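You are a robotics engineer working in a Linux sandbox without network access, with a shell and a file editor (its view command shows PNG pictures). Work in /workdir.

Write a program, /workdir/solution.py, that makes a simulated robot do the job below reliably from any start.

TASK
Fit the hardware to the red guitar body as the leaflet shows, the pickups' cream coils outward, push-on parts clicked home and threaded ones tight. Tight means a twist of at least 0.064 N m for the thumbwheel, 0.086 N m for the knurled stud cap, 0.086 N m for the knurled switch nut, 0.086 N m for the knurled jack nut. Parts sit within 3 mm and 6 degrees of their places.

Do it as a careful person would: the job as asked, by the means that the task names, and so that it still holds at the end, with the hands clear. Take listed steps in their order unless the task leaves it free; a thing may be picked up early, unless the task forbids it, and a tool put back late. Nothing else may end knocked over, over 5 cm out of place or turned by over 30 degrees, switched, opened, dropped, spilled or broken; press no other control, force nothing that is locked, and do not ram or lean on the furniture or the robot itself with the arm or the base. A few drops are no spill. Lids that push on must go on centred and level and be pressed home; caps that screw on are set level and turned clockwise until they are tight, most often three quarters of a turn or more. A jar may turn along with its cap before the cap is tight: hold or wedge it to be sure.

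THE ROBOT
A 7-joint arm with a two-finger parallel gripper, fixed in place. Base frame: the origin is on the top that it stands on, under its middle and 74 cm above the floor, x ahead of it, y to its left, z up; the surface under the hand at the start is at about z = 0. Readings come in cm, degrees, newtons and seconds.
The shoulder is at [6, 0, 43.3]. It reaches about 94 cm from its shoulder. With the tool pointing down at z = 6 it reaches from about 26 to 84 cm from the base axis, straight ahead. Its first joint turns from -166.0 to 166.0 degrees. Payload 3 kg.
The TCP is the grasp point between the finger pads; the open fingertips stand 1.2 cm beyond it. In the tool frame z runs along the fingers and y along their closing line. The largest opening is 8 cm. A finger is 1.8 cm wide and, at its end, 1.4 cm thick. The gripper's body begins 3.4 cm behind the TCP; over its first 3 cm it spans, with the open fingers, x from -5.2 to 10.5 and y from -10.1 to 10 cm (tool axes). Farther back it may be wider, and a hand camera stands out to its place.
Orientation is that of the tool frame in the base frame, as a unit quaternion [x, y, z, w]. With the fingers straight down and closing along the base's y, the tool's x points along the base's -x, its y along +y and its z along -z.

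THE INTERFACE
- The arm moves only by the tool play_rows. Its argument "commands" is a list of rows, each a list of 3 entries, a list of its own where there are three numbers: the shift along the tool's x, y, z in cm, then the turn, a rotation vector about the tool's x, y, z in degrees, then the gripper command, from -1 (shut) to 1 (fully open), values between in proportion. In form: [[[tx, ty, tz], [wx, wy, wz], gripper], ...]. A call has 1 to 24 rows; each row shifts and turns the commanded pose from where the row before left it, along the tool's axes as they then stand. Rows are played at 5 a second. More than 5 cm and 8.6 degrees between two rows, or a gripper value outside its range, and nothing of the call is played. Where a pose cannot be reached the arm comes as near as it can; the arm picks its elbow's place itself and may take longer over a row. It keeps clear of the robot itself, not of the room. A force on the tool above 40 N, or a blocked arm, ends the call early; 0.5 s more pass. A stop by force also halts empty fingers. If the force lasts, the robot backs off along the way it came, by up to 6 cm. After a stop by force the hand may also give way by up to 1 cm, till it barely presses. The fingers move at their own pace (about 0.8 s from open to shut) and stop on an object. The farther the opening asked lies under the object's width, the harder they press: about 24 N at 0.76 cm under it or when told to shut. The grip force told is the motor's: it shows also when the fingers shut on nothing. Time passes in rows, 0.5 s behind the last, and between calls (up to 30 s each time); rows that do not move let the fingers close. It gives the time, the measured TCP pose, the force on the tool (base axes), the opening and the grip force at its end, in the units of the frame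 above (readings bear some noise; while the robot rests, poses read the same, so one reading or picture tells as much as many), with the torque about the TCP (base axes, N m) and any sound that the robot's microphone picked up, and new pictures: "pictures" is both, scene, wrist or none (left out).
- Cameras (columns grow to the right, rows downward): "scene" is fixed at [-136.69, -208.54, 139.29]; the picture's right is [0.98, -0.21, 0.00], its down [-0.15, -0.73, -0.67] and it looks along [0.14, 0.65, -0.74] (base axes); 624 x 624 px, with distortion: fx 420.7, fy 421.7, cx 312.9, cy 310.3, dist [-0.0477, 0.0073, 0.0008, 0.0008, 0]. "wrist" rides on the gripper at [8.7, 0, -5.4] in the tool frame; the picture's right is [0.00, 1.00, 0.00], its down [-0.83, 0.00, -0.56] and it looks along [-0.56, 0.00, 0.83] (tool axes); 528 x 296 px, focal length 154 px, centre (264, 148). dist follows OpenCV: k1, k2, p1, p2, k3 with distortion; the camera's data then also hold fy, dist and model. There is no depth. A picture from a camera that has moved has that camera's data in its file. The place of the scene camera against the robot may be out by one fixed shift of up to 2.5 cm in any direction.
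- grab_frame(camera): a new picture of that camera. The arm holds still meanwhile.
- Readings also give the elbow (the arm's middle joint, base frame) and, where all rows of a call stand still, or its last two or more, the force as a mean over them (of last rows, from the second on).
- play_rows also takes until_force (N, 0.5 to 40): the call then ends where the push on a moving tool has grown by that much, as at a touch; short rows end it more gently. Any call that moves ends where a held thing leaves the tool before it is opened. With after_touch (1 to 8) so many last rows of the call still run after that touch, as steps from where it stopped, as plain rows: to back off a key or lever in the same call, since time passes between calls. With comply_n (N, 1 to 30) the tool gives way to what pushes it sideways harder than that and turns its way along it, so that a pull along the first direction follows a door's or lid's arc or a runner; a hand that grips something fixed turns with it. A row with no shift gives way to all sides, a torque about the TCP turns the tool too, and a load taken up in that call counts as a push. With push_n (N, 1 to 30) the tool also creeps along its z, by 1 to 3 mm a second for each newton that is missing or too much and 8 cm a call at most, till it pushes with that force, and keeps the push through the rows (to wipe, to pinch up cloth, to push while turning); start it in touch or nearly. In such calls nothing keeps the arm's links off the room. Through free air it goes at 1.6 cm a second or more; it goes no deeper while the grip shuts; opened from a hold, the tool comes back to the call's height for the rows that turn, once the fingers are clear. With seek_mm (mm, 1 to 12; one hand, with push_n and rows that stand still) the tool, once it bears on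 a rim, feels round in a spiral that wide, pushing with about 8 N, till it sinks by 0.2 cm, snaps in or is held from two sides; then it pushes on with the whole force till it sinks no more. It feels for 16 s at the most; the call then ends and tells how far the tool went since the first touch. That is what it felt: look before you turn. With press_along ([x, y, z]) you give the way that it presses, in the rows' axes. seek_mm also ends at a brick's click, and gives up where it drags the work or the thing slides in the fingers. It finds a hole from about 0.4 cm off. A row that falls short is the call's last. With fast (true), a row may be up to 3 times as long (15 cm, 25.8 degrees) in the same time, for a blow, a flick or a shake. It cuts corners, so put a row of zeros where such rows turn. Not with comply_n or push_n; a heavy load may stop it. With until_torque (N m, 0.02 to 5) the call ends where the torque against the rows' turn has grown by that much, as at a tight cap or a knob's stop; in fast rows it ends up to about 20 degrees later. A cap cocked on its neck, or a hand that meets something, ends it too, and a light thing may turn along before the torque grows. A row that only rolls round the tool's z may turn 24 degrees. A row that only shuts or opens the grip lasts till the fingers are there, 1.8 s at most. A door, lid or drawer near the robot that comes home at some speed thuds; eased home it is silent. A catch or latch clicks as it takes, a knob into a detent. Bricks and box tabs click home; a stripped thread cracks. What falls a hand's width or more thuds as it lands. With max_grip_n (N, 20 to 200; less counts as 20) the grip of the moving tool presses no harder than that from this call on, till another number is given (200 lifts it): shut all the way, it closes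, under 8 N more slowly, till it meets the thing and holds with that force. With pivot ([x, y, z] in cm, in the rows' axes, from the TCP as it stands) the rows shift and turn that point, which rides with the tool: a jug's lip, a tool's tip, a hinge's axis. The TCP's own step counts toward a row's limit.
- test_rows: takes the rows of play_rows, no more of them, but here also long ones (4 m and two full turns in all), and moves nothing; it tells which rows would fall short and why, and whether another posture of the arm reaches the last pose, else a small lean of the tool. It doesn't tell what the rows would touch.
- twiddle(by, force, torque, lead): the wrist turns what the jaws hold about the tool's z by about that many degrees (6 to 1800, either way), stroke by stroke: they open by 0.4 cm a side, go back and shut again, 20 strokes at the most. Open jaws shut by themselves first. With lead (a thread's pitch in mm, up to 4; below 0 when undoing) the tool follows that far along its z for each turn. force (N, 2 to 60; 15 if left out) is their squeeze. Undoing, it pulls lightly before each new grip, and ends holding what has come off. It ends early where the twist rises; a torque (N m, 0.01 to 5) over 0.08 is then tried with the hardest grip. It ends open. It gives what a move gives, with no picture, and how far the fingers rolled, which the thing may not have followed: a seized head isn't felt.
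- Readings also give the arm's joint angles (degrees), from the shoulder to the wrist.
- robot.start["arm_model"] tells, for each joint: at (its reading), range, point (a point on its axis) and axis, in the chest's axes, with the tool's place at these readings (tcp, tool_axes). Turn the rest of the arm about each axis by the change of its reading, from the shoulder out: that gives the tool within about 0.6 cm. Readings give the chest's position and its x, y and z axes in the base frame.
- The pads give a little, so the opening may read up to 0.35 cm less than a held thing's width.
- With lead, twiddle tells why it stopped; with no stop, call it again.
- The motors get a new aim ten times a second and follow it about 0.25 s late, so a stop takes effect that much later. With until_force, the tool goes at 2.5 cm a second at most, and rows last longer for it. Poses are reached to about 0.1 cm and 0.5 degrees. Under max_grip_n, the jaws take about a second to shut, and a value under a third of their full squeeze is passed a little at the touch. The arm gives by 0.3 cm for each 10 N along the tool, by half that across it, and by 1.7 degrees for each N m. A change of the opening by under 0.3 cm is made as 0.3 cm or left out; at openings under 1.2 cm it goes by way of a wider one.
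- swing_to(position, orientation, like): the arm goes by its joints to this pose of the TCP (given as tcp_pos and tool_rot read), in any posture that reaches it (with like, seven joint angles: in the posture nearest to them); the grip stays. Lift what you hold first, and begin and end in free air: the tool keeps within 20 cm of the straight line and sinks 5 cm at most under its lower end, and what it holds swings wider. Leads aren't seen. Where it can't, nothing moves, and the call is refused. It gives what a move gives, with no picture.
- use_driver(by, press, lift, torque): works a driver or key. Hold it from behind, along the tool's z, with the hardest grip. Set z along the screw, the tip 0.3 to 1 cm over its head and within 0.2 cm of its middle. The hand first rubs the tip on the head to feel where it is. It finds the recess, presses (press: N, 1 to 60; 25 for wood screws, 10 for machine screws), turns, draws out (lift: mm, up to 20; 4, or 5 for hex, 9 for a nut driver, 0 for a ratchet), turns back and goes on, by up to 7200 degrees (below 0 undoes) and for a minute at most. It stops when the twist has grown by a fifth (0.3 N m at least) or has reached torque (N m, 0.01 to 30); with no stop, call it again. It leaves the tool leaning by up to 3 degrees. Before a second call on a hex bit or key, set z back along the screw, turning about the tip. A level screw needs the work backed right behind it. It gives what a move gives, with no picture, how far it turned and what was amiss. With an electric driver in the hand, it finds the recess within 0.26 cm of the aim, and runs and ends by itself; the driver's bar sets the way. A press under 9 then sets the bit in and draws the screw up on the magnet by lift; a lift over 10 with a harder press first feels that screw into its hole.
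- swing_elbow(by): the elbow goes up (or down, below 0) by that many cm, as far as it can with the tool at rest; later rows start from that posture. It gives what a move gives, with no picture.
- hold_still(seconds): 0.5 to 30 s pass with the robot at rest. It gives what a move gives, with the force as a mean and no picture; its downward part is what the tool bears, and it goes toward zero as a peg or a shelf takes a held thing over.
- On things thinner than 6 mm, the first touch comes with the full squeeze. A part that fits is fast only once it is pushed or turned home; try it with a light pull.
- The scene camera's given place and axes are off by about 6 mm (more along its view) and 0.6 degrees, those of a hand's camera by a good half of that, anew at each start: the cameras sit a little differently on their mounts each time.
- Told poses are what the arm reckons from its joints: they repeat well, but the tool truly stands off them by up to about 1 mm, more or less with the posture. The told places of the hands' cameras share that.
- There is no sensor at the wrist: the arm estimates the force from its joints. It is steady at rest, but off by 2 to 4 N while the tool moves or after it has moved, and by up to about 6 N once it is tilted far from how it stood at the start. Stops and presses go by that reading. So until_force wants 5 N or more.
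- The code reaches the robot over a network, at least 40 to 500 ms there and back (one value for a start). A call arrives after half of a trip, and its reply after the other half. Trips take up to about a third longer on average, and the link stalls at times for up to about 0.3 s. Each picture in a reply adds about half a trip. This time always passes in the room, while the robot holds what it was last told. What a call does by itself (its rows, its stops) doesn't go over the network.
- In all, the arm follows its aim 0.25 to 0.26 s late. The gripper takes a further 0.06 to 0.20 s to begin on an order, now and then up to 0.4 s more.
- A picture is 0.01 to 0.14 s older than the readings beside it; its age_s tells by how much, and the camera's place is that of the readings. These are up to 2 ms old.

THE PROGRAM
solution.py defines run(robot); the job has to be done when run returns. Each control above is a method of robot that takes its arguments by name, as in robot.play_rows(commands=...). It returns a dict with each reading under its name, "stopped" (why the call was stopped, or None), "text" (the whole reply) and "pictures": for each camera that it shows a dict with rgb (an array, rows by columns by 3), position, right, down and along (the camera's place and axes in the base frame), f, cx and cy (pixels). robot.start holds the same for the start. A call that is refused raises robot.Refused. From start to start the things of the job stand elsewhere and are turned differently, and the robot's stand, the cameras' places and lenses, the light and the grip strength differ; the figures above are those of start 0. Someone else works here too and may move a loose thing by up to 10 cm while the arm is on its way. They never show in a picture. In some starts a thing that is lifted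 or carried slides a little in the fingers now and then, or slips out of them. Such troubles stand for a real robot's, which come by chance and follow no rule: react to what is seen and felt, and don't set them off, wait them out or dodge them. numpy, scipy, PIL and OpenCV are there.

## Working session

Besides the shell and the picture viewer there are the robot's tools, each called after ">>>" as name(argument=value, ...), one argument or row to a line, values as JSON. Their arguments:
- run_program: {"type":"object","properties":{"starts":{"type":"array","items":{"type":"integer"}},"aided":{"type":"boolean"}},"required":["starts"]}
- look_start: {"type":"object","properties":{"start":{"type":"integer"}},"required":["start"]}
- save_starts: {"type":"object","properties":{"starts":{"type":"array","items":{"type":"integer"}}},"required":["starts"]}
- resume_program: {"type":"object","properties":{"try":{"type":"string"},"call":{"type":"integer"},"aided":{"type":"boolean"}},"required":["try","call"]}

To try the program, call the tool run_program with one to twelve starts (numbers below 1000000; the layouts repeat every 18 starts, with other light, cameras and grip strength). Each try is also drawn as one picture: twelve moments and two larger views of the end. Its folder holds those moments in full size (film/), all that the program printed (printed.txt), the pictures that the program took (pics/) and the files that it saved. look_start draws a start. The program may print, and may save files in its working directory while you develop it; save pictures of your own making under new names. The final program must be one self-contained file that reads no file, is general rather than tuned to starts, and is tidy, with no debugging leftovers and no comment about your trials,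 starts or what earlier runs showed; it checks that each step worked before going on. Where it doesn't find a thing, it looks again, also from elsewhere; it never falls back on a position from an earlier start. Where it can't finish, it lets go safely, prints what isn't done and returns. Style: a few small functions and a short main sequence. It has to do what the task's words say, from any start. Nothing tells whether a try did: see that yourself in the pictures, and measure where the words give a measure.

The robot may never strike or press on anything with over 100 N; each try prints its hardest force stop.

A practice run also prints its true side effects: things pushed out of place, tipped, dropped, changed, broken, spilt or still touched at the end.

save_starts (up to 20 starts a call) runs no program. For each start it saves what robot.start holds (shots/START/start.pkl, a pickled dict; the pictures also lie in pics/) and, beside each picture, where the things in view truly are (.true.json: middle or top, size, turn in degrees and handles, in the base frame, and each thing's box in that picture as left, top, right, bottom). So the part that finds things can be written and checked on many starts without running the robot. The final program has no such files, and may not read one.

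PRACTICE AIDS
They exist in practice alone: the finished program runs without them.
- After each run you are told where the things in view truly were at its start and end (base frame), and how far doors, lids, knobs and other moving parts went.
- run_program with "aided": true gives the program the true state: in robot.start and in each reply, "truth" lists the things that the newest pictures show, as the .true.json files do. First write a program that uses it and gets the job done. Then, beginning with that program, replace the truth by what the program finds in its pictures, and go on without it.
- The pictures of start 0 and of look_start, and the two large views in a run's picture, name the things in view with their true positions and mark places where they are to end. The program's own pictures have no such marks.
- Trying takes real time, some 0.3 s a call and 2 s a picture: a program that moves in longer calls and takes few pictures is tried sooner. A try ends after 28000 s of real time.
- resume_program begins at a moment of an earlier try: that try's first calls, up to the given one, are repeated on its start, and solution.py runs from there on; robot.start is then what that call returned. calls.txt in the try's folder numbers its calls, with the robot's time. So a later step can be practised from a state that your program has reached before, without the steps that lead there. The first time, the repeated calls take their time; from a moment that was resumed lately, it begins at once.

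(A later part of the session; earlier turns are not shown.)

```bash
cd /workdir/dev; cat src/p5_arm.py src/p6_planner.py
```

```text
# ---------------------------------------------------------------- the arm

SHOULDER = np.array([6, 0, 43.3])
UPPER_ARM, FOREARM, WRIST = at(8.25, 0, 31.6), at(-8.25, 0, 38.4), at(-8.8, 0, 20.7)
JOINT_RANGES = np.array([(-164, 164), (-99, 99), (-164, 164), (6, 174), (-164, 164), (-33, 179), (-209, 119)])
ROLL = np.eye(7)[6]
LIGHT_GRIP, FIRM_GRIP, FULL_GRIP = 20, 34, 200


def links(joints):
    """Poses of the elbow, the wrist and the tool at these joint angles."""
    q = np.transpose(joints)
    elbow = at(*SHOULDER) @ turn(Z, q[0]) @ turn(Y, q[1]) @ turn(Z, q[2]) @ UPPER_ARM
    wrist = elbow @ turn(Y, q[3]) @ FOREARM @ turn(Z, q[4]) @ turn(Y, q[5])
    return elbow, wrist, wrist @ WRIST @ turn(Z, q[6])


def from_axis(points):
    """Distance from the axis of the robot's column."""
    return norm(points[..., :2] - SHOULDER[:2], axis=-1)


@np.errstate(invalid="ignore")
def postures(tool):
    """Joint angles that put the tool at this pose, and how much each posture strains the arm."""
    q7, wrist_side, shoulder_side = lattice(np.arange(-204., 116, 2), (1, -1), (1, -1)).reshape(-1, 3).T
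    wrist = tool @ turn(Z, -q7) @ inv(WRIST)
    shoulder = inv(wrist)[:, :3] @ (*SHOULDER, 1)
    upper, fore = UPPER_ARM[:3, 3], FOREARM[:3, 3]
    bend = np.arccos(((shoulder ** 2).sum(1) - upper @ upper - fore @ fore) / (2 * norm(upper) * norm(fore)))
    q4 = np.degrees(bend) + heading(upper[[2, 0]]) - heading(fore[[2, 0]])
    back = -turn(Y, -q4)[:, :3, :3] @ upper - fore
    q5 = wrap(90 + wrist_side * (np.degrees(np.arcsin(-shoulder[:, 1] / back[:, 0])) - 90))
    q6 = wrap(heading((back[:, 2], back[:, 0] * np.cos(np.radians(q5)))) - heading(shoulder.T[[2, 0]]) - 73) + 73
    axes = (wrist @ turn(Y, -q6) @ turn(Z, -q5) @ turn(Y, -q4)).T * shoulder_side
    q2 = shoulder_side * np.degrees(np.arccos(axes[2, 2] * shoulder_side))
    joints = np.c_[heading(axes[2]), q2, heading((-axes[0, 2], axes[1, 2])), q4, q5, q6, q7]
    play = np.minimum(joints - JOINT_RANGES[:, 0], JOINT_RANGES[:, 1] - joints)
    room = from_axis(wrist[:, :3, 3])
    good = (play.min(1) > 2) & (room > 12.5) & (q2 > -30) & (np.abs(joints[:, 2]) < 100)
    joints, play, room = joints[good], play[good], room[good]
    return joints, ((15 / (play + 1)).sum(1) + np.abs(joints) @ (0, 0, .008, 0, .003, 0, 0) + .3 * np.maximum(18 - room, 0)
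                    + .05 * np.maximum(55 - links(joints)[0][:, 2, 3], 0))


def nearest_posture(tool, like):
    """The posture for this pose that the arm would come to from `like` on a short straight move, if there is one."""
    joints, strain = postures(tool)
    change = np.abs(joints - like)
    cost = np.where(change.max(1) < 60, norm(change, axis=1) / 10 + strain, np.inf)
    return joints[cost.argmin()] if cost.min(initial=np.inf) < np.inf else None


class Arm:
    """The robot's controls, in terms of poses. `load` is the part in the fingers, with its pose in the tool frame."""

    def __init__(self, robot):
        self.robot, self.load, self.aim, self.clicks = robot, None, 8.0, 0
        self.call("hold_still", seconds=.5)

    def call(self, control, **arguments):
        try:
            reply = getattr(self.robot, control)(**arguments)
        except self.robot.Refused as refusal:
            raise Trouble(f"the robot refused a move ({refusal})")
        self.pose = motion([*reply["tcp_pos"], *Rotation.from_quat(reply["tool_rot"]).as_rotvec(degrees=True)])
        self.joints, self.opening = np.array(reply["joint angles"]), reply["width"]
        self.stopped, self.text = reply["stopped"], reply["text"]
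        self.clicks += "snap" in self.text or "click" in self.text
        if self.load and (self.opening < .4 or "left the tool" in self.text):
            name, self.load = self.load.kind.name, None
            raise Trouble(f"the {name} slipped out of the fingers")
        return reply

    def view(self):
        self.call("hold_still", seconds=.5)
        return View(self.robot.grab_frame(camera="wrist")["pictures"]["wrist"], self.pose, self.opening)

    def points(self):
        """Points on the hand and on what it holds, in the tool frame."""
        return np.vstack([PALM, fingers(self.opening)] + ([corners(self.load)] if self.load else []))

    def rows(self, poses):
        return [[step[:3, 3].tolist(), rotation_vector(step).tolist(), self.aim / 4 - 1]
                for step in inv(poses[:-1]) @ poses[1:]]

    def feel(self, goal, force=6, step=.15):
        """Move straight to a pose, but stop at a touch; tell whether there was one."""
        step = max(step, norm(goal[:3, 3] - self.pose[:3, 3]) / 23)
        self.call("play_rows", commands=self.rows(between(self.pose, goal, step)), until_force=force)
        return bool(self.stopped)

    def move(self, goal, step=4.0):
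        """Move straight to a pose through free air."""
        rows = self.rows(between(self.pose, goal, step))
        for first in range(0, len(rows), 24):
            self.call("play_rows", commands=rows[first:first + 24])
            if self.stopped:
                raise Trouble(f"the arm was stopped ({self.stopped})")
        if norm(goal[:3, 3] - self.pose[:3, 3]) > 1:
            raise Trouble("the arm fell short of its aim")

    def follow(self, poses):
        """Move by way of these poses, leaving out those that the hand is at."""
        for pose in poses:
            if np.abs((pose - self.pose) * (10, 10, 10, 1)).max() > .3:
                self.move(pose)

    def settle(self, goal):
        """Move to a pose, and make good what the arm misses it by."""
        for _ in range(3):
            if np.abs((goal - self.pose) * (6, 6, 6, 1)).max() > .04:
                self.move(goal, 1)

    def reach(self, goal):
        """Move straight to a pose close to things, none of which should be touched."""
        for _ in range(2):
            if not self.feel(goal, 8, .4) or norm(goal[:3, 3] - self.pose[:3, 3]) < .15:
                return
        raise Trouble("something is in the way of the fingers")

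    def drag(self, poses):
        """Take something heavy along these poses, as far as it will go."""
        self.call("play_rows", commands=self.rows(poses)[:24])

    def rise(self, height):
        self.move(at(z=height) @ self.pose, 1.5)

    def swing_to(self, pose, joints):
        self.call("swing_to", position=pose[:3, 3].tolist(), like=joints.tolist(),
                  orientation=Rotation.from_matrix(pose[:3, :3]).as_quat().tolist())
        if self.stopped:
            raise Trouble(f"the arm was stopped ({self.stopped})")

    def swing(self, joints):
        """Go to a posture by the joints, in legs short enough to keep to the planned sweep."""
        for leg in np.linspace(self.joints, joints, 2 + int(np.abs(joints - self.joints)[:6].max() / 70))[1:]:
            self.swing_to(links(leg)[2], leg)

    def stand(self, rows=3, **options):
        self.call("play_rows", commands=self.rows(np.array([self.pose] * (rows + 1))), **options)

    def open(self, width):
        self.load = None
        if width != self.aim:
            self.aim = min(width, 8.0)
            self.stand(max_grip_n=FULL_GRIP)

    def pinch(self, width, doubt, force=FULL_GRIP):
        """Shut the fingers on something that should be this wide; the pads give a little."""
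        self.aim = 0.0
        self.stand(3 if force == FULL_GRIP else 6, max_grip_n=force)
        if abs(self.opening + .08 - width) > doubt:
            raise Trouble(f"the fingers closed on {self.opening:.1f} cm instead of {width:.1f} cm")

    def stroke(self, pose, joints, sweep, width, force):
        """Grip a part at this pose, turn it clockwise and let go. The last joint does it alone, so the hand stays on its axis."""
        opening = self.aim
        self.swing_to(pose, joints)
        self.pinch(width, .3, force)
        self.swing_to(pose @ turn(Z, sweep), joints + ROLL * sweep)
        self.open(opening)

    def twist(self, pose, joints, sweep, torque):
        """Turn a part clockwise from this pose; tell whether its twist rose to the torque."""
        self.swing_to(pose, joints)
        self.call("twiddle", by=sweep, force=60, torque=torque, lead=.01)
        return "torque asked for" in self.text

    def press(self, force, rows=3, **options):
        """Push straight down."""
        self.stand(rows, push_n=force, press_along=(-self.pose[2, :3]).tolist(), **options)


# ---------------------------------------------------------------- planning

Way = namedtuple("Way", "cost contact hover joints opening")  # the hand comes from `hover` straight to `contact`
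FINGER = ((1.2, .9, 1.35), (.6, .9, 1.35), (0, .95, 1.35), (-.5, 1, 1.75), (-1.5, 1.1, 2.35), (-2.4, 1.1, 2.75))
PALM = np.vstack([points.reshape(-1, 3) for points in (
    lattice((-1.8, 0, 1.8), np.linspace(-10.1, 10.1, 21), (-3.4,)),
    lattice((-2.1, 2.1), np.linspace(-10.1, 10.1, 11), (-4.5, -6.5, -9)),
    lattice((-5.3, -3.7), (-2, 0, 2), (-4.4, -7, -10)),
    lattice((4, 6, 8, 9.7), (-2, 0, 2), (-4.7,)),
    lattice((10.9,), (-2, 0, 2), (-6.5, -8.2, -10)),
    turn(Z, np.arange(0, 360, 30))[:, None, :3, :3] @ np.array([(4.5, 0, z) for z in (-11, -15, -20, -25)])[..., None])])
HOVER = 7.3  # a part whose foot is this high clears everything on the body


def fingers(opening):
    """Points on the fingers, in the tool frame."""
    return np.array([(half * x, side * (opening / 2 + thick * y), z) for z, half, thick in FINGER for side in (-1, 1)
                     for x in (-1, -.5, 0, .5, 1) for y in (0, .33, .67, 1)])


def gap(scene, poses, points, but=None, steep=1.0):
    """The least distance from anything in the room that these points of the tool have at these poses."""
    cloud = np.vstack([apply(pose, points) for pose in poses])
    far = cloud[from_axis(cloud) > 55, :2]
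    walls = -beside(scene.table, far).max() if scene.table and len(far) else 4
    return min(distance(scene.obstacles(but), cloud, steep).min(), cloud[:, 2].min() * steep, walls)


def way_to(scene, contact, width, but=None, rise=3.0, sweep=0, slanted=False, plays=(1.1, .7, .4)):
    """The way for the hand to come to a pose with its fingers around `width`, and to roll on by `sweep` there."""
    if contact[2, 2] > -.6 or gap(scene, [contact], PALM, but, 3) < .15:
        return None
    joints, strain = postures(contact)
    strain[joints[:, 6] + sweep > JOINT_RANGES[6, 1] - 3] = np.inf
    if strain.min(initial=np.inf) == np.inf:
        return None
    for lift in ((0, 0, rise), contact[:3, 2] * rise / contact[2, 2])[:1 + slanted]:
        hover = at(*lift) @ contact
        poses = [*between(contact, hover, 1), *contact @ turn(Z, np.arange(0, sweep + 1, 10))]
        room = gap(scene, poses, PALM, but, 3)
        if room < .15 or nearest_posture(hover, joints[strain.argmin()]) is None:
            continue
        for play in plays:
            slack = gap(scene, poses, fingers(width + play), but, 6)
            if slack > (.1 if play < 1 else .17) and width + play <= 8:
                cost = strain.min() + .25 / min(slack, .6) + .7 / min(room, 2) + (1.5 if play == .4 else 0)
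                return Way(cost, contact, hover, joints[strain.argmin()], width + play)
    return None


def best(ways):
    return min(filter(None, ways), key=lambda way: way.cost, default=None)


def spins(period):
    return turn(Z, np.arange(0, 360, period))


def way_to_take(scene, thing, grip, period):
    """The way to close the fingers on a part with this grip, at any of the turns that leave the part the same."""
    ways = []
    for contact in thing.pose @ spins(period) @ grip.pose @ at(y=grip.aside):
        way = way_to(scene, contact, grip.width + 2 * abs(grip.aside), thing, slanted=thing.pose[2, 3] != PEG_TOP)
        if way and (not grip.aside or gap(scene, [contact], fingers(grip.width + abs(grip.aside)), thing, 6) > .05):
            ways.append(way)
    return best(ways)


def way_to_place(scene, kind, seat, grip):
    """The way to bring a part to its seat, or as near over it as the hand can come."""
    for drop in np.arange(0, kind.drop + .01, .1):
        foot = at(z=kind.rest + drop) @ scene.body.pose @ seat
        way = best(way_to(scene, foot @ spin @ kind.upend @ grip.pose, grip.width, rise=HOVER - foot[2, 3])
                   for spin in spins(15 if kind is TIP else kind.period))
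        if way:
            return way._replace(cost=way.cost + 4 * drop)
    return None


def way_to_put_down(scene, thing, grip, next_grip):
    """The way to a free place on the table near a thing, where `next_grip` can take it up again."""
    xy = lattice(np.arange(-20., 80, 3), np.arange(-70., 70, 3)).reshape(-1, 2)
    room = np.min([beside(other, xy) - other.kind.height / 3 for other in scene.obstacles(thing)]
                  + [-beside(scene.table, xy) - 5], axis=0)
    merit = np.minimum(room - thing.kind.radius, 6) * 8 - norm(xy - thing.pose[:2, 3], axis=1) - np.abs(from_axis(xy) - 42)
    lowest = apply(grip.pose, fingers(grip.width))[:, 2].min()
    for place in xy[np.argsort(-merit)[:12]]:
        ways = []
        for pose in at(*place) @ spins(30):
            down = way_to(scene, at(z=max(0, .05 - lowest)) @ pose @ grip.pose, grip.width, thing)
            up = way_to(scene, at(z=.6) @ pose @ next_grip.pose, next_grip.width, thing)
            ways += [down._replace(cost=down.cost + up.cost)] if down and up else []
        if ways:
            return best(ways)
    return None


Plan = namedtuple("Plan", "cost thing grip take place final")  # one that isn't final only moves the part to a better place


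def plan_step(scene, things, seat):
    """Choose one of the parts, and a grip on it that serves both where it lies and at its seat."""
    kind, plan, placing = things[0].kind, Plan(np.inf, *[None] * 5), []
    for grip in sorted(kind.grips, key=lambda grip: grip.cost):
        place = grip.cost + 4.5 < plan.cost and way_to_place(scene, kind, seat, grip)
        for thing in things if place else ():
            placing.append((grip.cost + place.cost, grip))
            take = way_to_take(scene, thing, grip, kind.period)
            if take and grip.cost + take.cost + place.cost < plan.cost:
                plan = Plan(grip.cost + take.cost + place.cost, thing, grip, take, place, True)
    if not placing:
        raise Trouble(f"the hand has no room at the seat of the {kind.name}")
    return plan if plan.final else plan_detour(scene, things, min(placing, key=lambda entry: entry[0])[1])


def plan_detour(scene, things, next_grip):
    """Plan to move one of the parts to a place where `next_grip` can take it."""
    plan = Plan(np.inf, *[None] * 5)
    for grip, thing in product(rough_grips(things[0].kind), things):
        take = grip.cost + 3 < plan.cost and way_to_take(scene, thing, grip, 360)
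        if take and grip.cost + take.cost < plan.cost:
            plan = Plan(grip.cost + take.cost, thing, grip, take, None, False)
    place = plan.take and way_to_put_down(scene, plan.thing, plan.grip, next_grip)
    if not place:
        raise Trouble(f"the {things[0].kind.name} is out of reach")
    return plan._replace(place=place)


def place_for_body(scene):
    """A small turn and shift of the body that gives the hand room over the controls; None if it has room."""
    stand, rim = Thing(STAND, at()), raised(BODY.blocks[0].rim()[::2], 0)
    others = scene.boards + scene.loose + [stand] + ([Thing(LEAFLET_FOOT, scene.leaflet.pose @ at(y=7))] if scene.leaflet else [])
    hands = [apply(CONTROLS @ at(x, 0, 1.7) @ spin @ pointing_down(), PALM) for x in (-6, 6) for spin in spins(180)]

    def room(body):
        return max(distance([stand], apply(body, hand), 9).min() for hand in hands)

    def merit(move):
        pose = scene.body.pose @ at(move[0], move[1], 0, move[2])
        free = min(distance(others, apply(each, rim), 9).min() for each in between(scene.body.pose, pose, 9)[1:])
        reach = from_axis(apply(pose, raised(np.array(SHAFTS), 0))).min()
        return min(room(pose), 1) * 3 + min(free - 1, 0) * 20 + min(reach, 16) - norm(move / (1, 1, 8)) / 4

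    if room(scene.body.pose) > .15:
        return None
    moves = lattice(np.arange(-3, 3.1, 1), np.arange(-3.5, 3.6, .5), np.arange(-26, 27, 2)).reshape(-1, 3)
    x, y, yaw = max((move for move in moves if norm(move[:2]) < 3.8 and room(scene.body.pose @ at(*move[:2], 0, move[2])) > .3),
                    key=merit, default=(0, 0, 0))
    return scene.body.pose @ at(x, y, 0, yaw)


def vantage(scene, way):
    """Pose and posture a little back from a way's contact, from where the camera sees that place past the fingers."""
    for pose in (way.contact @ at(z=-6.5), at(z=3) @ way.hover):
        joints = nearest_posture(pose, way.joints)
        if joints is not None and gap(scene, [pose], np.vstack([PALM, fingers(way.opening)])) > .8:
            return pose, joints
    return way.hover, way.joints


def viewpoint(azimuth, radius, height, pitch):
    """The tool's pose that puts the camera at this place around the robot's column."""
    return at(*SHOULDER[:2], 0, azimuth) @ at(radius, 0, height) @ pointing_down(pitch) @ at(-8.7, 0, 5.4)


def close_viewpoints(scene, shift):
    """Poses for closer views of the boards and of the far parts of the table, as far as there is room for them."""
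    spots = [(azimuth - shift, 58) for azimuth in range(90, -110, -25) if beside(scene.table, viewpoint(azimuth - shift, 58, 0, 0)[:2, 3]) < -10]
    spots += [(heading(board.pose[:2, 3] - SHOULDER[:2]) + shift / 3, min(from_axis(board.pose[:3, 3]), 64)) for board in scene.boards]
    for azimuth, radius in sorted(spots, reverse=True):
        poses = (viewpoint(azimuth, radius - back, height, -22) for back, height in ((0, 25), (7, 25), (5, 31)))
        yield from [pose for pose in poses if len(postures(pose)[0]) and gap(scene, [pose], PALM) > 3][:1]


def exits(scene, pose, height, points):
    """Short ways from a pose up to this height and away from what stands near, as lists of poses."""
    outward = unit(np.r_[pose[:2, 3] - SHOULDER[:2], 0])
    up = at(z=max(height - apply(pose, points)[:, 2].min(), 0))
    allowed = min(gap(scene, [pose], points, steep=3) - .1, .5)
    for pull in np.unique(np.clip(34 - from_axis(pose[:3, 3]), -np.array([0, 5, 10, 25]), (0, 5, 10, 25))):
        out = at(*outward * pull)
        for corner in (up @ pose, out @ pose):
            way = [pose, corner, up @ out @ pose]
            if gap(scene, way[-1:], points) > 1.2 and gap(scene, [*between(*way[:2], 1), *between(*way[1:], 1)], points, steep=3) > allowed:
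                yield abs(pull), way
                break


def route(scene, start, joints, goal, goal_joints, points):
    """Poses to pass before a swing, the posture that the swing ends in, and poses to pass after it."""
    for height in (8.5, 11, 15, 22, 30):
        pairs = product(exits(scene, start, height, points), exits(scene, goal, height, points))
        for (_, leave), (_, arrive) in sorted(pairs, key=lambda pair: pair[0][0] + pair[1][0]):
            first, last = nearest_posture(leave[-1], joints), nearest_posture(arrive[-1], goal_joints)
            if first is None and norm(leave[-1] - start) < 6:
                first = joints
            if first is not None and last is not None:
                _, wrists, tools = links(np.linspace(first, last, 3 + int(np.abs(last - first).max() / 4)))
                if gap(scene, tools, points) > 1.2 and from_axis(wrists[:, :3, 3]).min() > 12.3:
                    return leave[1:], last, arrive[1::-1]
    raise Trouble("the arm has no clear way")
```

```bash
cd /workdir/dev; cat src/p7_job.py src/dev_hooks.py build.py
```

```text
# ---------------------------------------------------------------- the work

class Fitter:
    """Does the steps of the job, and keeps what it has learnt about the room and the camera."""

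    def __init__(self, robot):
        self.arm, self.scene = Arm(robot), Scene()
        self.grey, self.mount, self.surveys, self.empty_views = None, np.zeros(6), 0, []
        self.calibrated = self.body_moved = False
        self.upset = True  # things may not be where the scene has them

    def look(self):
        view = self.arm.view()
        view.mount = self.mount
        if self.grey is not None:
            view.classify(self.grey)
        return view

    def travel(self, goal, joints=None):
        """Bring the hand to a pose: straight if that is near and clear, else over everything by the joints."""
        arm, scene, points = self.arm, self.scene, self.arm.points()
        if joints is None:
            options, strain = postures(goal)
            if not len(options):
                raise Trouble("the arm cannot take that pose")
            joints = options[strain.argmin()]
        near, line = nearest_posture(goal, arm.joints), between(arm.pose, goal, 1)
        if (near is not None and np.abs(near - joints).max() < 35 and len(line) < 14
                and gap(scene, line, points, steep=3) > min(gap(scene, line[[0, -1]], points, steep=3) - .1, .5)):
            return arm.move(goal, 2)
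        leave, posture, arrive = route(scene, arm.pose, arm.joints, goal, joints, points)
        arm.follow(leave)
        arm.swing(posture)
        arm.follow(arrive)

    def look_round(self, poses):
        """Views from those of the poses that the arm can get to."""
        views = []
        for pose in poses:
            try:
                self.travel(pose)
                views.append(self.look())
            except Trouble as trouble:
                print(f"One viewpoint is left out: {trouble}.")
        return views

    def survey(self):
        """Find everything on the table: first from on high, then from closer by. The viewpoints differ each time."""
        scene, shift = self.scene, (0, 17, 8)[self.surveys % 3]
        self.surveys += 1
        self.arm.open(8)
        self.travel(viewpoint(heading(self.arm.pose[:2, 3] - SHOULDER[:2]), 33, 30, -34))
        views = self.look_round([viewpoint(azimuth - shift, 33, 30, -34) for azimuth in range(90, -110, -39)]
                                + [viewpoint(azimuth + shift, 45, 38, -12) for azimuth in range(-90, 90, 34)])
        if self.grey is None:
            self.grey = table_colour(views)
            for view in views:
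                view.classify(self.grey)
        scene.find_furniture(views)
        self.mount = self.mount if self.mount.any() else views[0].mount
        closer = self.look_round(close_viewpoints(scene, shift))
        views += [scene.shade(view) for view in closer + self.empty_views[-4:]]
        scene.find_parts(views, [kind for kind, _ in STEPS[len(scene.steps_done):]])
        dbg("survey", self.mount, len(views), len(scene.loose), report(scene))

    def calibrate(self):
        """Measure how the camera sits on the hand, by rolling the hand over the body."""
        arm, scene = self.arm, self.scene
        way = best(way_to(scene, scene.body.pose @ at(0, y, 13) @ spin @ pointing_down(), 7, rise=.1, sweep=240, plays=(1,))
                   for y in (-4, 0, 4) for spin in spins(45))
        if not way:
            raise Trouble("the hand has no room over the body")
        self.travel(way.contact, way.joints)
        views = [self.look()]
        for _ in range(3):
            arm.swing(arm.joints + ROLL * 80)
            views.append(self.look())
        result = fit(views, BODY, scene.body.pose, (1, 1, .05, .1, .1, 15), mount_freedom=MOUNT_PLAY)
        dbg("calibrate", result.mount, result.pose[:3, 3], rotation_vector(result.pose), round(result.support, 2), result.spread)
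        if result.support < .3:
            raise Trouble("the guitar body is not where it was")
        self.mount, scene.body.pose, self.calibrated = result.mount, flat(result.pose), True

    def move_body(self, goal):
        """Take the body by the web between its cavities, and ease it to a new pose."""
        arm, scene, web = self.arm, self.scene, at(np.mean(CAVITIES), 0, 4.55, 90)
        for _ in range(4 if goal is not None else 0):
            way = best(way_to(scene, scene.body.pose @ web @ spin @ pointing_down(), 7.2, scene.body, 4.5, plays=(.4,))
                       for spin in spins(180))
            if not way:
                raise Trouble("the hand has no room to move the body")
            arm.open(way.opening)
            self.travel(way.hover, way.joints)
            self.find_body(self.look(), web)
            error = inv(scene.body.pose) @ goal
            yaw = heading(error[:2, 0])
            dbg("body to go", error[:2, 3], yaw)
            if norm(error[:2, 3]) < .4 and abs(yaw) < 2:
                return
            contact = min(scene.body.pose @ web @ spins(180) @ pointing_down(), key=lambda pose: norm(pose - way.contact))
            arm.move(at(z=4.5) @ contact)
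            arm.reach(contact)
            arm.pinch(6.25, .3)
            hold, snug = inv(scene.body.pose) @ arm.pose, arm.opening
            arm.drag(between(scene.body.pose, goal, 9, 1.2) @ hold)
            for _ in range(4):
                if arm.opening > snug + .04:  # the body lags behind the fingers; it comes round when rocked to and fro
                    arm.drag(np.array([goal @ at(.9 * np.sin(row * np.pi / 12)) for row in range(25)]) @ hold)
            scene.body.pose = flat(arm.pose @ inv(hold))
            arm.open(8)
            arm.rise(4.5)

    def find_body(self, view, seat):
        if not self.scene.follow_body(view, seat):
            raise Trouble("the guitar body is not where it was")

    def approach(self, kind, seat):
        """Bring the open hand over a part of this kind, making sure by sight of where it lies."""
        arm, scene = self.arm, self.scene
        things = [thing for thing in scene.loose if thing.kind is kind]
        if not things:
            raise Trouble(f"the {kind.name} is not in sight")
        plan = plan_step(scene, things, seat)
        for _ in range(3):
            arm.open(plan.take.opening)
            self.travel(*vantage(scene, plan.take))
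            view = self.look()
            if not scene.find_again(view, plan.thing):
                self.empty_views.append(view)
                break
            plan = plan_step(scene, [plan.thing], seat)
            dbg("plan", kind.name, round(plan.cost, 1), plan.final, plan.take.contact[:3, 3], plan.take.contact[:3, 2], plan.take.opening)
            arm.open(plan.take.opening)
            self.travel(plan.take.hover, plan.take.joints)
            view = self.look()
            dbg("hover like", round(likeness([view], kind, plan.thing.pose), 2), "support", round((r := fit([view], kind, plan.thing.pose)).support, 2), (r.pose - plan.thing.pose)[:2, 3])
            if shows(view, plan.thing):
                return plan
        raise Trouble(f"the {kind.name} is not where it was")

    def take(self, plan):
        arm, scene = self.arm, self.scene
        arm.settle(plan.take.hover)
        arm.reach(plan.take.contact)
        try:
            arm.pinch(plan.grip.width, .14 if plan.final else .5)
        except Trouble:
            arm.open(plan.take.opening)
            raise
        x, _, z = (inv(arm.pose) @ plan.take.contact)[:3, 3]
        arm.load = Thing(plan.thing.kind, at(x, 0, z) @ inv(plan.grip.pose))
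        scene.loose.remove(plan.thing)
        if plan.thing.pose[2, 3] == PEG_TOP:
            scene.pegs.append(plan.thing)
        arm.move(plan.take.hover, .7)

    def put_down(self, way):
        """Set what the hand holds on the table."""
        arm, load = self.arm, self.arm.load
        self.travel(way.hover, way.joints)
        arm.feel(way.contact)
        self.scene.loose.append(Thing(load.kind, flat(arm.pose @ load.pose)))
        arm.open(way.opening)
        arm.move(way.hover, 1)

    def fetch(self, kind, seat):
        """Get a part into the hand, with a grip that suits its seat; one that lies awkwardly is moved first."""
        for _ in range(3):
            plan = self.approach(kind, seat)
            self.take(plan)
            if plan.final:
                return plan.place
            self.put_down(plan.place)
        raise Trouble(f"the {kind.name} cannot be gripped the right way")

    def aim(self, way, seat):
        """See how the part lies in the fingers and where its seat is; give the pose that puts the one over the other."""
        arm, load, view = self.arm, self.arm.load, self.look()
        result = fit([view], load.kind, arm.pose @ load.pose, HELD, frame=arm.pose)
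        dbg("held", (inv(arm.pose) @ result.pose - load.pose)[:3, 3], rotation_vector(inv(arm.pose) @ result.pose @ inv(load.pose)), "support", round(result.support, 2), "spread", result.spread[:6], off(load.kind, result.pose))
        if result.support > .35:
            load.pose = inv(arm.pose) @ result.pose
        view.hide(apply(arm.pose, corners(load)))
        self.find_body(view, seat)
        part, goal = way.contact @ load.pose @ inv(load.kind.upend), self.scene.body.pose @ seat
        keyed = load.kind.period > 15 and load.kind is not TIP
        yaw = wrap(heading(goal[:2, 0]) - heading(part[:2, 0]), load.kind.period) * keyed
        return at(*goal[:2, 3], 0, yaw) @ at(*-part[:2, 3]) @ way.contact

    def place(self, way, seat):
        """Set the part in the hand on its seat, press it down and let go."""
        arm, kind = self.arm, self.arm.load.kind
        dropped = way.hover[2, 3] - way.contact[2, 3] < HOVER - seat[2, 3] - kind.rest - .05
        self.travel(way.hover, way.joints)
        arm.clicks = 0
        for _ in range(3):
            contact = self.aim(way, seat)
            hover = at(z=way.hover[2, 3] - contact[2, 3]) @ contact
            arm.settle(hover)
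            touched = arm.feel(at(z=0 if dropped else -.5) @ contact)
            dbg("touch", kind.name, touched, dropped, (arm.pose - contact)[:3, 3])
            if arm.pose[2, 3] > contact[2, 3] + .28:
                arm.press(9, seek_mm=3)
                dbg("sought", (arm.pose - contact)[:3, 3])
            if -.35 - kind.rest * (kind.click > 0) < arm.pose[2, 3] - contact[2, 3] < .28:
                break
            arm.move(hover, 1)
        else:
            raise Trouble(f"the {kind.name} does not go onto its seat")
        if not dropped and not arm.clicks:
            arm.press(kind.click or 5, 9 if kind.click else 3)
            dbg("pressed", arm.clicks, (arm.pose - contact)[:3, 3])
        arm.open(way.opening)
        arm.move(hover, 1)

    def over_seat(self, way, seat):
        """Bring the empty hand over a seat; give the way's contact, corrected by sight."""
        self.arm.open(way.opening)
        self.travel(way.hover, way.joints)
        self.find_body(self.look(), seat)
        contact = at(*(self.scene.body.pose @ seat - way.contact)[:2, 3]) @ way.contact
        self.arm.settle(at(z=3) @ contact)
        return contact

    def tighten(self, kind, seat):
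        """Spin a threaded part down to near the end, twist it until it bears the torque, and snug it up."""
        arm, scene = self.arm, self.scene
        contacts = scene.body.pose @ seat @ at(z=kind.twist_at) @ spins(15) @ pointing_down()
        for sweep in (270, 180, 120, 60):
            if way := best(way_to(scene, contact, 2 * kind.radius, sweep=sweep, plays=(.85,)) for contact in contacts):
                break
        else:
            raise Trouble(f"the hand has no room to turn the {kind.name}")
        contact = self.over_seat(way, seat)
        arm.reach(contact)
        joints, width, strokes = arm.joints, 2 * kind.radius, int(np.ceil(kind.turns * 360 / sweep))
        for done in range(strokes):
            arm.stroke(at(z=kind.rest * (1 - done / strokes) / 2) @ contact, joints, (kind.turns * 360 - 25) / strokes, width, LIGHT_GRIP)
        for _ in range(kind.turns * 6 + 4):
            tight = arm.twist(contact, joints, 60, kind.torque * 1.25)
            dbg("twist", tight, arm.text.split("rolled:")[1][:6].strip(), (arm.pose - contact)[:3, 3])
            if tight:
                arm.stroke(contact, joints, 60, width, FIRM_GRIP)
                return arm.rise(3)
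        raise Trouble(f"the {kind.name} does not get tight")

    def click_home(self, kind, seat):
        arm, scene = self.arm, self.scene
        height = apply(kind.upend, kind.points)[:, 2].max()
        ways = [(grip.cost, way_to(scene, scene.body.pose @ seat @ spin @ grip.pose, kind.span, plays=(0,)))
                for grip in grips(kind.span, height, pitches=LEANS) for spin in spins(180 if kind.span else 30)]
        way = best(way._replace(cost=way.cost + cost) for cost, way in ways if way)
        if not way:
            raise Trouble(f"the hand has no room to press the {kind.name}")
        arm.open(way.opening)
        self.travel(way.hover, way.joints)
        arm.feel(way.contact)
        dbg("click touch", (arm.pose - way.contact)[:3, 3])
        for force in np.linspace(kind.click, 30, 3):
            if not arm.clicks:
                arm.press(force, 9)
                dbg("click", force, arm.clicks, (arm.pose - way.contact)[:3, 3])
        sunk = arm.pose[2, 3] < way.contact[2, 3] + .15
        arm.move(way.hover, 1)
        if not arm.clicks and not sunk:
            raise Trouble(f"the {kind.name} does not click home")

    def is_seated(self, kind, seat, slack=0.0):
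        """Look whether a part sits on its seat, or at most `slack` over it."""
        scene = self.scene
        way = next(filter(None, (way_to_place(scene, kind, seat, grip) for grip in kind.grips)), None)
        if not way:
            raise Trouble(f"the hand has no room at the seat of the {kind.name}")
        self.arm.open(way.opening)
        self.travel(*vantage(scene, way))
        view = self.look()
        if not scene.follow_body(deepcopy(view), seat):
            return False
        due = scene.body.pose @ seat
        result = best_fit([view], kind, [due @ at(z=z) @ kind.upend for z in {0, slack}], freedom=(.15, .15, .3, 0, 0, 4), frame=due)
        error = inv(due) @ result.pose @ inv(kind.upend)
        dbg("seated", kind.name, error[:3, 3], round(heading(error[:2, 0]), 1), "support", round(result.support, 2), "like", round(likeness([view], kind, result.pose), 2), off(kind, due @ kind.upend))
        return (result.support + likeness([view], kind, result.pose) > .7 and norm(error[:2, 3]) < .3
                and -.35 < error[2, 3] < slack + .3 and abs(heading(error[:2, 0])) < 5)

    def let_go(self):
        """Get the hand empty and clear of things; what it holds is set down on the table."""
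        arm = self.arm
        if arm.load:
            held = Thing(arm.load.kind, arm.pose @ arm.load.pose)
            way = way_to_put_down(self.scene, held, Grip(inv(arm.load.pose), arm.opening, 0), held.kind.grips[0])
            if not way:
                raise Trouble(f"there is no place to put the {held.kind.name} down")
            self.put_down(way)
        elif not arm.aim:
            arm.open(arm.opening + .8)
        arm.move(at(z=np.clip(11 - arm.pose[2, 3], 0, 3)) @ arm.pose, 1)

    def do_step(self, kind, seat):
        """Fit one part, and check it."""
        self.arm.clicks = 0
        if self.upset:
            self.let_go()
        if not (self.upset and self.scene.body and self.is_seated(kind, seat, kind.rest)):
            if self.upset:
                self.survey()
            if not self.calibrated:
                self.calibrate()
            if kind is PICKUP and not self.body_moved:
                self.body_moved = True
                self.move_body(place_for_body(self.scene))
            self.place(self.fetch(kind, seat), seat)
        if kind.turns:
            self.tighten(kind, seat)
        if kind.click and not self.arm.clicks:
            self.click_home(kind, seat)
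        if not self.is_seated(kind, seat):
            dbg("NOT SEATED")
        self.scene.steps_done.append((kind, seat))

    def withdraw(self):
        self.let_go()
        self.arm.open(8)
        if self.scene.body:
            self.travel(self.scene.body.pose @ at(0, -5, 30, 90) @ pointing_down(-30) @ at(-8.7, 0, 5.4))


def run(robot):
    fitter = Fitter(robot)
    done, failures = fitter.scene.steps_done, 0
    dbg_resume(fitter)
    while len(done) < len(STEPS) and failures < 6:
        try:
            dbg_step(fitter, failures)
            fitter.do_step(*STEPS[len(done)])
            fitter.upset, failures = False, 0
        except Trouble as trouble:
            print(f"At the {STEPS[len(done)][0].name}: {trouble}.")
            dbg("TROUBLE", trouble)
            fitter.upset, failures = True, failures + 1
    try:
        fitter.withdraw()
    except Trouble as trouble:
        print(f"The hand stays where it is: {trouble}.")
    left = [kind.name for kind, _ in STEPS[len(done):]]
    print(f"Not fitted: {', '.join(left)}." if left else "All the hardware is fitted.")
    dbg(fitter.look() and "end")


# ================================================================ development only
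import base64, pickle, time, traceback
np.set_printoptions(precision=2, suppress=True, linewidth=250)
_dbg, _D = open('dbg.txt', 'w'), dict(calls=0, pics=[], truth=[], states={}, t0=time.time())
_NAMES = {'thumbwheel': WHEEL, 'tailpiece': TAILPIECE, 'knurled stud cap': CAP, 'saddle bridge': BRIDGE, 'pickup': PICKUP, 'pickup ring': RING,
          'switch disc': DISC, 'knurled switch nut': SWITCH_NUT, 'switch tip': TIP, 'jack plate': JACK_PLATE, 'knurled jack nut': JACK_NUT,
          'control plate': CONTROL_PLATE, 'tone knob': CREAM_KNOB, 'volume knob': BLACK_KNOB, 'guitar body': BODY, 'parts board': BOARD, 'leaflet': LEAFLET}
_KINDS = {k.name: k for k in _NAMES.values()}
def dbg(*a): print(*a, file=_dbg, flush=True)
def off(kind, pose):
    ts = [t for t in _D['truth'] if _NAMES.get(t['name']) is kind]
    if not ts: return ''
    c = apply(pose, (0, 0, kind.height / 2))
    t = min(ts, key=lambda t: norm(np.array(t['centre']) - c))
    return f"| off {(c - t['centre'])[:2]} foot {pose[2, 3] - t['foot_top_z'][0]:.2f} yaw {wrap(heading(pose[:2, 0]) - t['yaw'] - 90 * (kind is TIP), kind.period) * (kind.period > 15):.1f} tilt {t.get('tilt')}"
def where(kind, pose):
    ts = [t for p in _D['pics'] for t in p['truth'] if _NAMES.get(t['name']) is kind]
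    d = min([norm(np.array(t['centre'][:2]) - pose[:2, 3]) for t in ts], default=-1)
    return f"WRONG {d:.1f}" if d > .7 else ''
def report(scene): return f"body {scene.body.pose[:2, 3]} {heading(scene.body.pose[:2, 0]):.1f} boards {[b.pose[:2, 3] for b in scene.boards]}"
def _pack(f):
    sc = f.scene; th = lambda ts: [(t.kind.name, t.pose.tolist()) for t in ts]
    return dict(table=([float(x) for x in sc.table.kind.blocks[0]], sc.table.pose.tolist()), body=sc.body.pose.tolist(), leaflet=sc.leaflet and sc.leaflet.pose.tolist(), boards=th(sc.boards),
                loose=th(sc.loose), pegs=th(sc.pegs), done=len(sc.steps_done), grey=f.grey.tolist(), mount=f.mount.tolist(), aim=float(f.arm.aim), calls=_D['calls'])
def dbg_step(f, failures):
    n = len(f.scene.steps_done); kind, seat = STEPS[n]; _D['fitter'] = f
    if f.scene.body and not failures: _D['states'][n] = _pack(f)
    dbg(f"==== step {n} {kind.name} call {_D['calls']} real {time.time() - _D['t0']:.0f}")
    if n == STOP_AT: raise KeyError('development stop')
    if NEG and n and not failures:
        try: dbg('EMPTY', f.is_seated(kind, seat, kind.rest))
        except Trouble as t: dbg('EMPTY trouble', t)
def _unpack(sc, d):
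    th = lambda ts: [Thing(_KINDS[n], np.array(p)) for n, p in ts]
    sc.table = Thing(Kind('table', [Block(*d['table'][0][:7], TABLE)]), np.array(d['table'][1])); sc.body = Thing(BODY, np.array(d['body'])); sc.leaflet = Thing(LEAFLET, np.array(d['leaflet']))
    sc.boards, sc.loose, sc.pegs, sc.steps_done = th(d['boards']), th(d['loose']), th(d['pegs']), STEPS[:d['done']]
    return sc
def dbg_resume(f):
    _D['fitter'] = f
    if RESUME is None: return False
    d = RESUME; _unpack(f.scene, d); f.grey, f.mount, f.arm.aim, f.surveys = np.array(d['grey'], 'f4'), np.array(d['mount']), d['aim'], 1; _D['calls'] += d['calls'] - 1; f.upset, f.calibrated, f.body_moved = False, True, d['done'] > 6
    return True
class _Proxy:
    SKIP = ('clock', 'tcp_pos', 'tool_rot', 'force', 'moment', 'width', 'grasp_force', 'joint', 'elbow', 'chest', 'truth', 'mean', 'stopped')
    def __init__(s, robot): s._r = robot; s.Refused = robot.Refused; s.start = robot.start; s._last = None
    def __getattr__(s, name):
        def call(**k):
            try: r = getattr(s._r, name)(**k)
            except s.Refused as e: dbg('  . REFUSED', name, {a: b for a, b in k.items() if a != 'commands'}, e); raise
            _D['calls'] += 1
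            if name == 'grab_frame':
                l, f = s._last, _D.get('fitter'); _D['truth'] = r.get('truth') or []; load = f and f.arm.load
                _D['pics'].append(dict(pic=r['pictures']['wrist'], tcp=np.array(l['tcp_pos']), R=Rotation.from_quat(l['tool_rot']).as_matrix(), q=l['joint angles'], width=l['width'], truth=_D['truth'], call=_D['calls'],
                                       by=[x.name for x in traceback.extract_stack()[-6:-3]], step=f and len(f.scene.steps_done), load=load and (load.kind.name, load.pose.copy()), body=f and f.scene.body and f.scene.body.pose.copy(), mount=f and f.mount.copy()))
                dbg(f"  . pic {len(_D['pics']) - 1}")
            else:
                s._last = r
                ex = ' / '.join(x for x in r['text'].split('\n') if not x.startswith(s.SKIP))[:200]
                if name != 'hold_still' or ex or r['stopped']:
                    dbg(f"  . {_D['calls']} t{r['clock']} {name}", len(k.get('commands', ())) or '', {a: round(b, 3) for a, b in k.items() if a not in ('commands', 'position', 'orientation', 'like', 'press_along')} or '', np.array(r['tcp_pos']), 'F', r['force'], 'w', r['width'], 'g', r['grasp_force'], 'q', np.int32(r['joint angles']), (r['stopped'] or '')[:110], ex)
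            return r
        return call
_run = run
def run(robot):
    try: _run(_Proxy(robot))
    except KeyError as e: dbg(repr(e))
    except Exception: dbg(traceback.format_exc()); print(traceback.format_exc()[-600:])
    finally:
        pickle.dump(_D['pics'], open('log.pkl', 'wb')); pickle.dump(_D['states'], open('states.pkl', 'wb')); dbg('real', round(time.time() - _D['t0']), 'cpu', round(time.process_time()))
"""build.py [final] [stop=N] [resume=RUN:STEP] [extra=FILE]"""
import sys,glob,re,pickle
opt=dict((a.split('=')+[1])[:2] for a in sys.argv[1:])
s=''.join(open(f).read() for f in sorted(glob.glob('/workdir/dev/src/p[0-9]*.py')))
if 'final' in opt:
    s=re.sub(r'^( *)if not dbg_resume\(fitter\):\n((?:\1    .*\n)+)',lambda m:re.sub(r'^    ','',m[2],flags=re.M),s,flags=re.M)
    s=re.sub(r'^ *dbg\w*\(.*\n','',s,flags=re.M)
    assert 'dbg' not in s
else:
    state=None
    if 'resume' in opt:
        run,step=opt['resume'].split(':');d=glob.glob(f'/workdir/runs/{run}*')[0];state=pickle.load(open(d+'/states.pkl','rb'))[int(step)];print('resume',d.split('/')[-1],'call',state['calls'])
    s+=f"\n\nSTOP_AT, NEG, RESUME = {opt.get('stop',99)}, {'neg' in opt}, {state!r}\n"
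    if 'extra' in opt: s+=open(opt['extra']).read()
    s+=open('/workdir/dev/src/dev_hooks.py').read()
compile(s,'solution','exec');open('/workdir/solution.py','w').write(s);print(s.count('\n'),'lines')
```

```bash
cd /workdir/runs; cat ../dev/f.sh; for s in 2 8 11 12 13 15; do echo "=== $s"; grep -n -B2 -A1 "REFUSED" 035_start$s/dbg.txt | cut -c1-330 | head -24; done
```

```text
#!/bin/bash
sed 's/ spread \[[^]]*\]//; s/stops so far.*//; s/stopped in row/row/; s/the force on the tool changed.*/F/; s/the twist at the wrist rose.*for/TORQ/; s/play_rows/rows/; s/fingers rolled/rolled/; s/ tilt 0$//' | cut -c1-${1:-190}
=== 2
1135-  . 938 t1894.0 swing_to   [44.91 13.12 14.24] F [1.0, -1.4, 0.1] w 2.3 g 41.2 q [ 31  19 -14 157 -15  -7   4]  
1136-  . 939 t1896.0 swing_to   [31.65 27.47 13.48] F [1.0, -0.3, -1.0] w 2.3 g 41.0 q [ 55  21 -22 154 -68 -11 -15]  
1137:  . REFUSED swing_to {'position': [19.289947939410638, 25.19024562549885, 12.879964903484499], 'like': [80.34847916690221, 24.061807627053664, -29.756472605409403, 148.9014807250875, -129.79018044052583, -15.269084430151992, -26.0], 'orientation': [0.9668482002116504, 0.2553518312984895, -1.2329397926317216e-16, 1.696309436
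1138-TROUBLE the robot refused a move (it found no way there; nothing moved)
=== 8
523-  . 447 t1094.9 play_rows 2  [ -3.9  -42.89  11.04] F [-1.2, -0.2, -1.5] w 6.89 g 42.1 q [-104   25    1  145   -3    9 -127]  
524-  . 448 t1097.6 swing_to   [ 21.46 -38.94  11.14] F [-0.1, -0.6, -1.8] w 6.89 g 41.9 q [-72  25  12 147  59  -1 -66]  
525:  . REFUSED swing_to {'position': [31.2592666222035, -14.014404656021217, 11.079754435074335], 'like': [-40.38780397644338, 26.28855590114308, 23.908433816421685, 148.72342225266325, 123.63806960052176, -12.450385898875282, -6.0], 'orientation': [0.9303582622827806, 0.3666517473054845, -7.017924194627444e-17, -2.357722837033
526-TROUBLE the robot refused a move (it found no way there; nothing moved)
=== 11
1528-  . 1205 t2455.2 play_rows 2  [19.48 -9.98 10.4 ] F [3.0, 0.3, 0.5] w 2.3 g 41.1 q [   0   31  -38  158 -129  -13  -87]  stops so far: 1, the hardest at 40 N
1529-  . 1206 t2456.4 play_rows 2  [ 23.5  -12.73  10.37] F [1.4, 1.1, 0.3] w 2.3 g 40.9 q [   5   37  -43  150 -130  -21  -83]  stops so far: 1, the hardest at 40 N
1530:  . REFUSED swing_to {'position': [34.87981067657647, 9.7683468277709, 7.098855915622121], 'like': [18.02063217533182, 29.02807719443713, -11.156647617386142, 153.68092303815442, -79.21627009330179, -0.7351134865688174, -121.65], 'orientation': [0.9672051281193221, 0.250040351693119, -0.02275023182298848, 0.0384251170052509
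1531-TROUBLE the robot refused a move (it found no way there; nothing moved)
1532-==== step 17 black knob call 1206 real 3498
1533:  . REFUSED swing_to {'position': [35.9695909106063, -23.667679895460367, 6.5961892292832935], 'like': [-31.774631015491238, 32.1800988028018, -13.166186027850102, 146.0259575018885, -63.76710849444005, 1.0812087860634456, -114.65], 'orientation': [0.9233264040918884, -0.37732702794923256, -0.008150050847230327, 0.070895995
1534-TROUBLE the robot refused a move (it found no way there; nothing moved)
1535-==== step 17 black knob call 1206 real 3500
1536:  . REFUSED swing_to {'position': [35.9695909106063, -23.667679895460367, 6.5961892292832935], 'like': [-31.774631015491238, 32.1800988028018, -13.166186027850102, 146.0259575018885, -63.76710849444005, 1.0812087860634456, -114.65], 'orientation': [0.9233264040918884, -0.37732702794923256, -0.008150050847230327, 0.070895995
1537-TROUBLE the robot refused a move (it found no way there; nothing moved)
1538-==== step 17 black knob call 1206 real 3501
1539:  . REFUSED swing_to {'position': [35.9695909106063, -23.667679895460367, 6.5961892292832935], 'like': [-31.774631015491238, 32.1800988028018, -13.166186027850102, 146.0259575018885, -63.76710849444005, 1.0812087860634456, -114.65], 'orientation': [0.9233264040918884, -0.37732702794923256, -0.008150050847230327, 0.070895995
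1540-TROUBLE the robot refused a move (it found no way there; nothing moved)
1541-==== step 17 black knob call 1206 real 3503
1542:  . REFUSED swing_to {'position': [35.9695909106063, -23.667679895460367, 6.5961892292832935], 'like': [-31.774631015491238, 32.1800988028018, -13.166186027850102, 146.0259575018885, -63.76710849444005, 1.0812087860634456, -114.65], 'orientation': [0.9233264040918884, -0.37732702794923256, -0.008150050847230327, 0.070895995
1543-TROUBLE the robot refused a move (it found no way there; nothing moved)
1544-==== step 17 black knob call 1206 real 3504
1545:  . REFUSED swing_to {'position': [35.9695909106063, -23.667679895460367, 6.5961892292832935], 'like': [-31.774631015491238, 32.1800988028018, -13.166186027850102, 146.0259575018885, -63.76710849444005, 1.0812087860634456, -114.65], 'orientation': [0.9233264040918884, -0.37732702794923256, -0.008150050847230327, 0.070895995
1546-TROUBLE the robot refused a move (it found no way there; nothing moved)
1547:  . REFUSED swing_to {'position': [35.9695909106063, -23.667679895460367, 6.5961892292832935], 'like': [-31.774631015491238, 32.1800988028018, -13.166186027850102, 146.0259575018885, -63.76710849444005, 1.0812087860634456, -114.65], 'orientation': [0.9233264040918884, -0.37732702794923256, -0.008150050847230327, 0.070895995
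1548-  . 1207 t2460.8 hold_still  {'seconds': 0.5} [ 23.49 -12.74  10.35] F [1.4, 1.0, 0.2] w 2.3 g 40.7 q [   5   37  -43  149 -130  -21  -83]  stops so far: 1, the hardest at 40 N
=== 12
612-  . 519 t1053.4 play_rows 2  [ 20.12 -38.31  11.15] F [0.8, 1.0, -3.0] w 6.9 g 29.0 q [-70  22   0 151  -1   5 -66]  
613-  . 520 t1055.6 swing_to   [ 43.01 -17.25  11.32] F [0.8, -0.5, -2.2] w 6.9 g 29.3 q [-29  25  14 149  59  -4 -29]  
614:  . REFUSED swing_to {'position': [32.4823004448236, 14.180488052216967, 11.120368615491358], 'like': [13.919674460626807, 27.835536893547157, 25.838967684693596, 145.94034467664974, 125.85850211349816, -14.542799815353149, 4.0], 'orientation': [0.7292504372380897, 0.6842468851138857, -1.3851816845366047e-16, 1.0924017681701
615-TROUBLE the robot refused a move (it found no way there; nothing moved)
=== 13
596-  . 510 t1057.7 play_rows 2  [ 29.09 -37.9   11.12] F [-0.8, 0.1, 0.1] w 6.9 g 31.2 q [-59  25   0 144  -2   9 -82]  
597-  . 511 t1060.0 swing_to   [ 46.   -12.84  11.22] F [-1.2, -0.1, 0.3] w 6.9 g 30.8 q [-22  25  12 146  61  -1 -40]  
598:  . REFUSED swing_to {'position': [31.391364738195353, 13.55883736049662, 11.16996141950067], 'like': [17.14783769600906, 26.103350516043623, 23.214190119089903, 148.4211047323156, 125.94879855410545, -12.370585135340804, 2.0], 'orientation': [0.7094407109257665, 0.7047651223500939, -3.667004645238196e-17, 1.8453789314999934
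599-TROUBLE the robot refused a move (it found no way there; nothing moved)
--
686-  . 592 t1180.2 play_rows 2  [ 25.13 -40.04  11.11] F [-2.1, 1.1, -0.1] w 6.9 g 30.6 q [ -64   25    0  145    0    9 -124]  
687-  . 593 t1182.8 swing_to   [ 45.05 -14.8   11.19] F [-0.4, -0.7, 0.7] w 6.9 g 30.8 q [-25  25  12 147  62  -1 -61]  
688:  . REFUSED swing_to {'position': [31.40872258438337, 13.551085824121069, 11.130010267349139], 'like': [17.309493035956166, 26.160330149221743, 23.017686669112642, 148.36985002362465, 125.99086040991853, -12.301985748053, 2.0], 'orientation': [0.7098386127122779, 0.7043643545088784, -5.95187726044006e-17, 2.539407538368888e-
689-TROUBLE the robot refused a move (it found no way there; nothing moved)
--
1519-  . 1279 t2426.9 swing_to   [ 34.24 -25.72  13.8 ] F [-1.9, -0.4, 2.6] w 2.24 g 30.8 q [-19  17 -17 160   7  -2 -23]  
1520-  . 1280 t2429.3 swing_to   [42.33  9.76 13.55] F [-2.4, 0.1, 1.7] w 2.24 g 31.4 q [ 28  19 -23 156 -58  -8 -44]  
1521:  . REFUSED swing_to {'position': [20.38517029791844, 22.834086528719435, 12.899980216553555], 'like': [72.18906852744962, 22.069658240362653, -26.52237245446093, 151.44894969758136, -131.3410785981082, -12.913204344307672, -60.0], 'orientation': [0.8684649635270276, 0.4957505492947017, -5.770771623942109e-17, 3.45495450694
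1522-TROUBLE the robot refused a move (it found no way there; nothing moved)
=== 15
662-  . 566 t1135.2 play_rows 5  [ 17.11 -18.21   5.79] F [0.0, 1.8, -2.5] w 6.89 g 39.8 q [ -91   31   10  161  -77   10 -119]  
663-  . 567 t1136.3 play_rows 2  [ 17.05 -18.16  11.3 ] F [0.2, 0.0, -0.9] w 6.89 g 39.2 q [-105   15   28  171  -50   14 -142]  
664:  . REFUSED swing_to {'position': [32.22058934631216, 1.2435933676148867, 11.280004361790095], 'like': [-38.24889091570979, 27.560195577722727, 10.672781967351973, 155.21884892646406, -115.68835407357278, -9.543723496958862, 0.0], 'orientation': [-0.6826306864965004, 0.719012001984564, 0.0898700348070629, 0.0946597258565816]
665-TROUBLE the robot refused a move (it found no way there; nothing moved)
```

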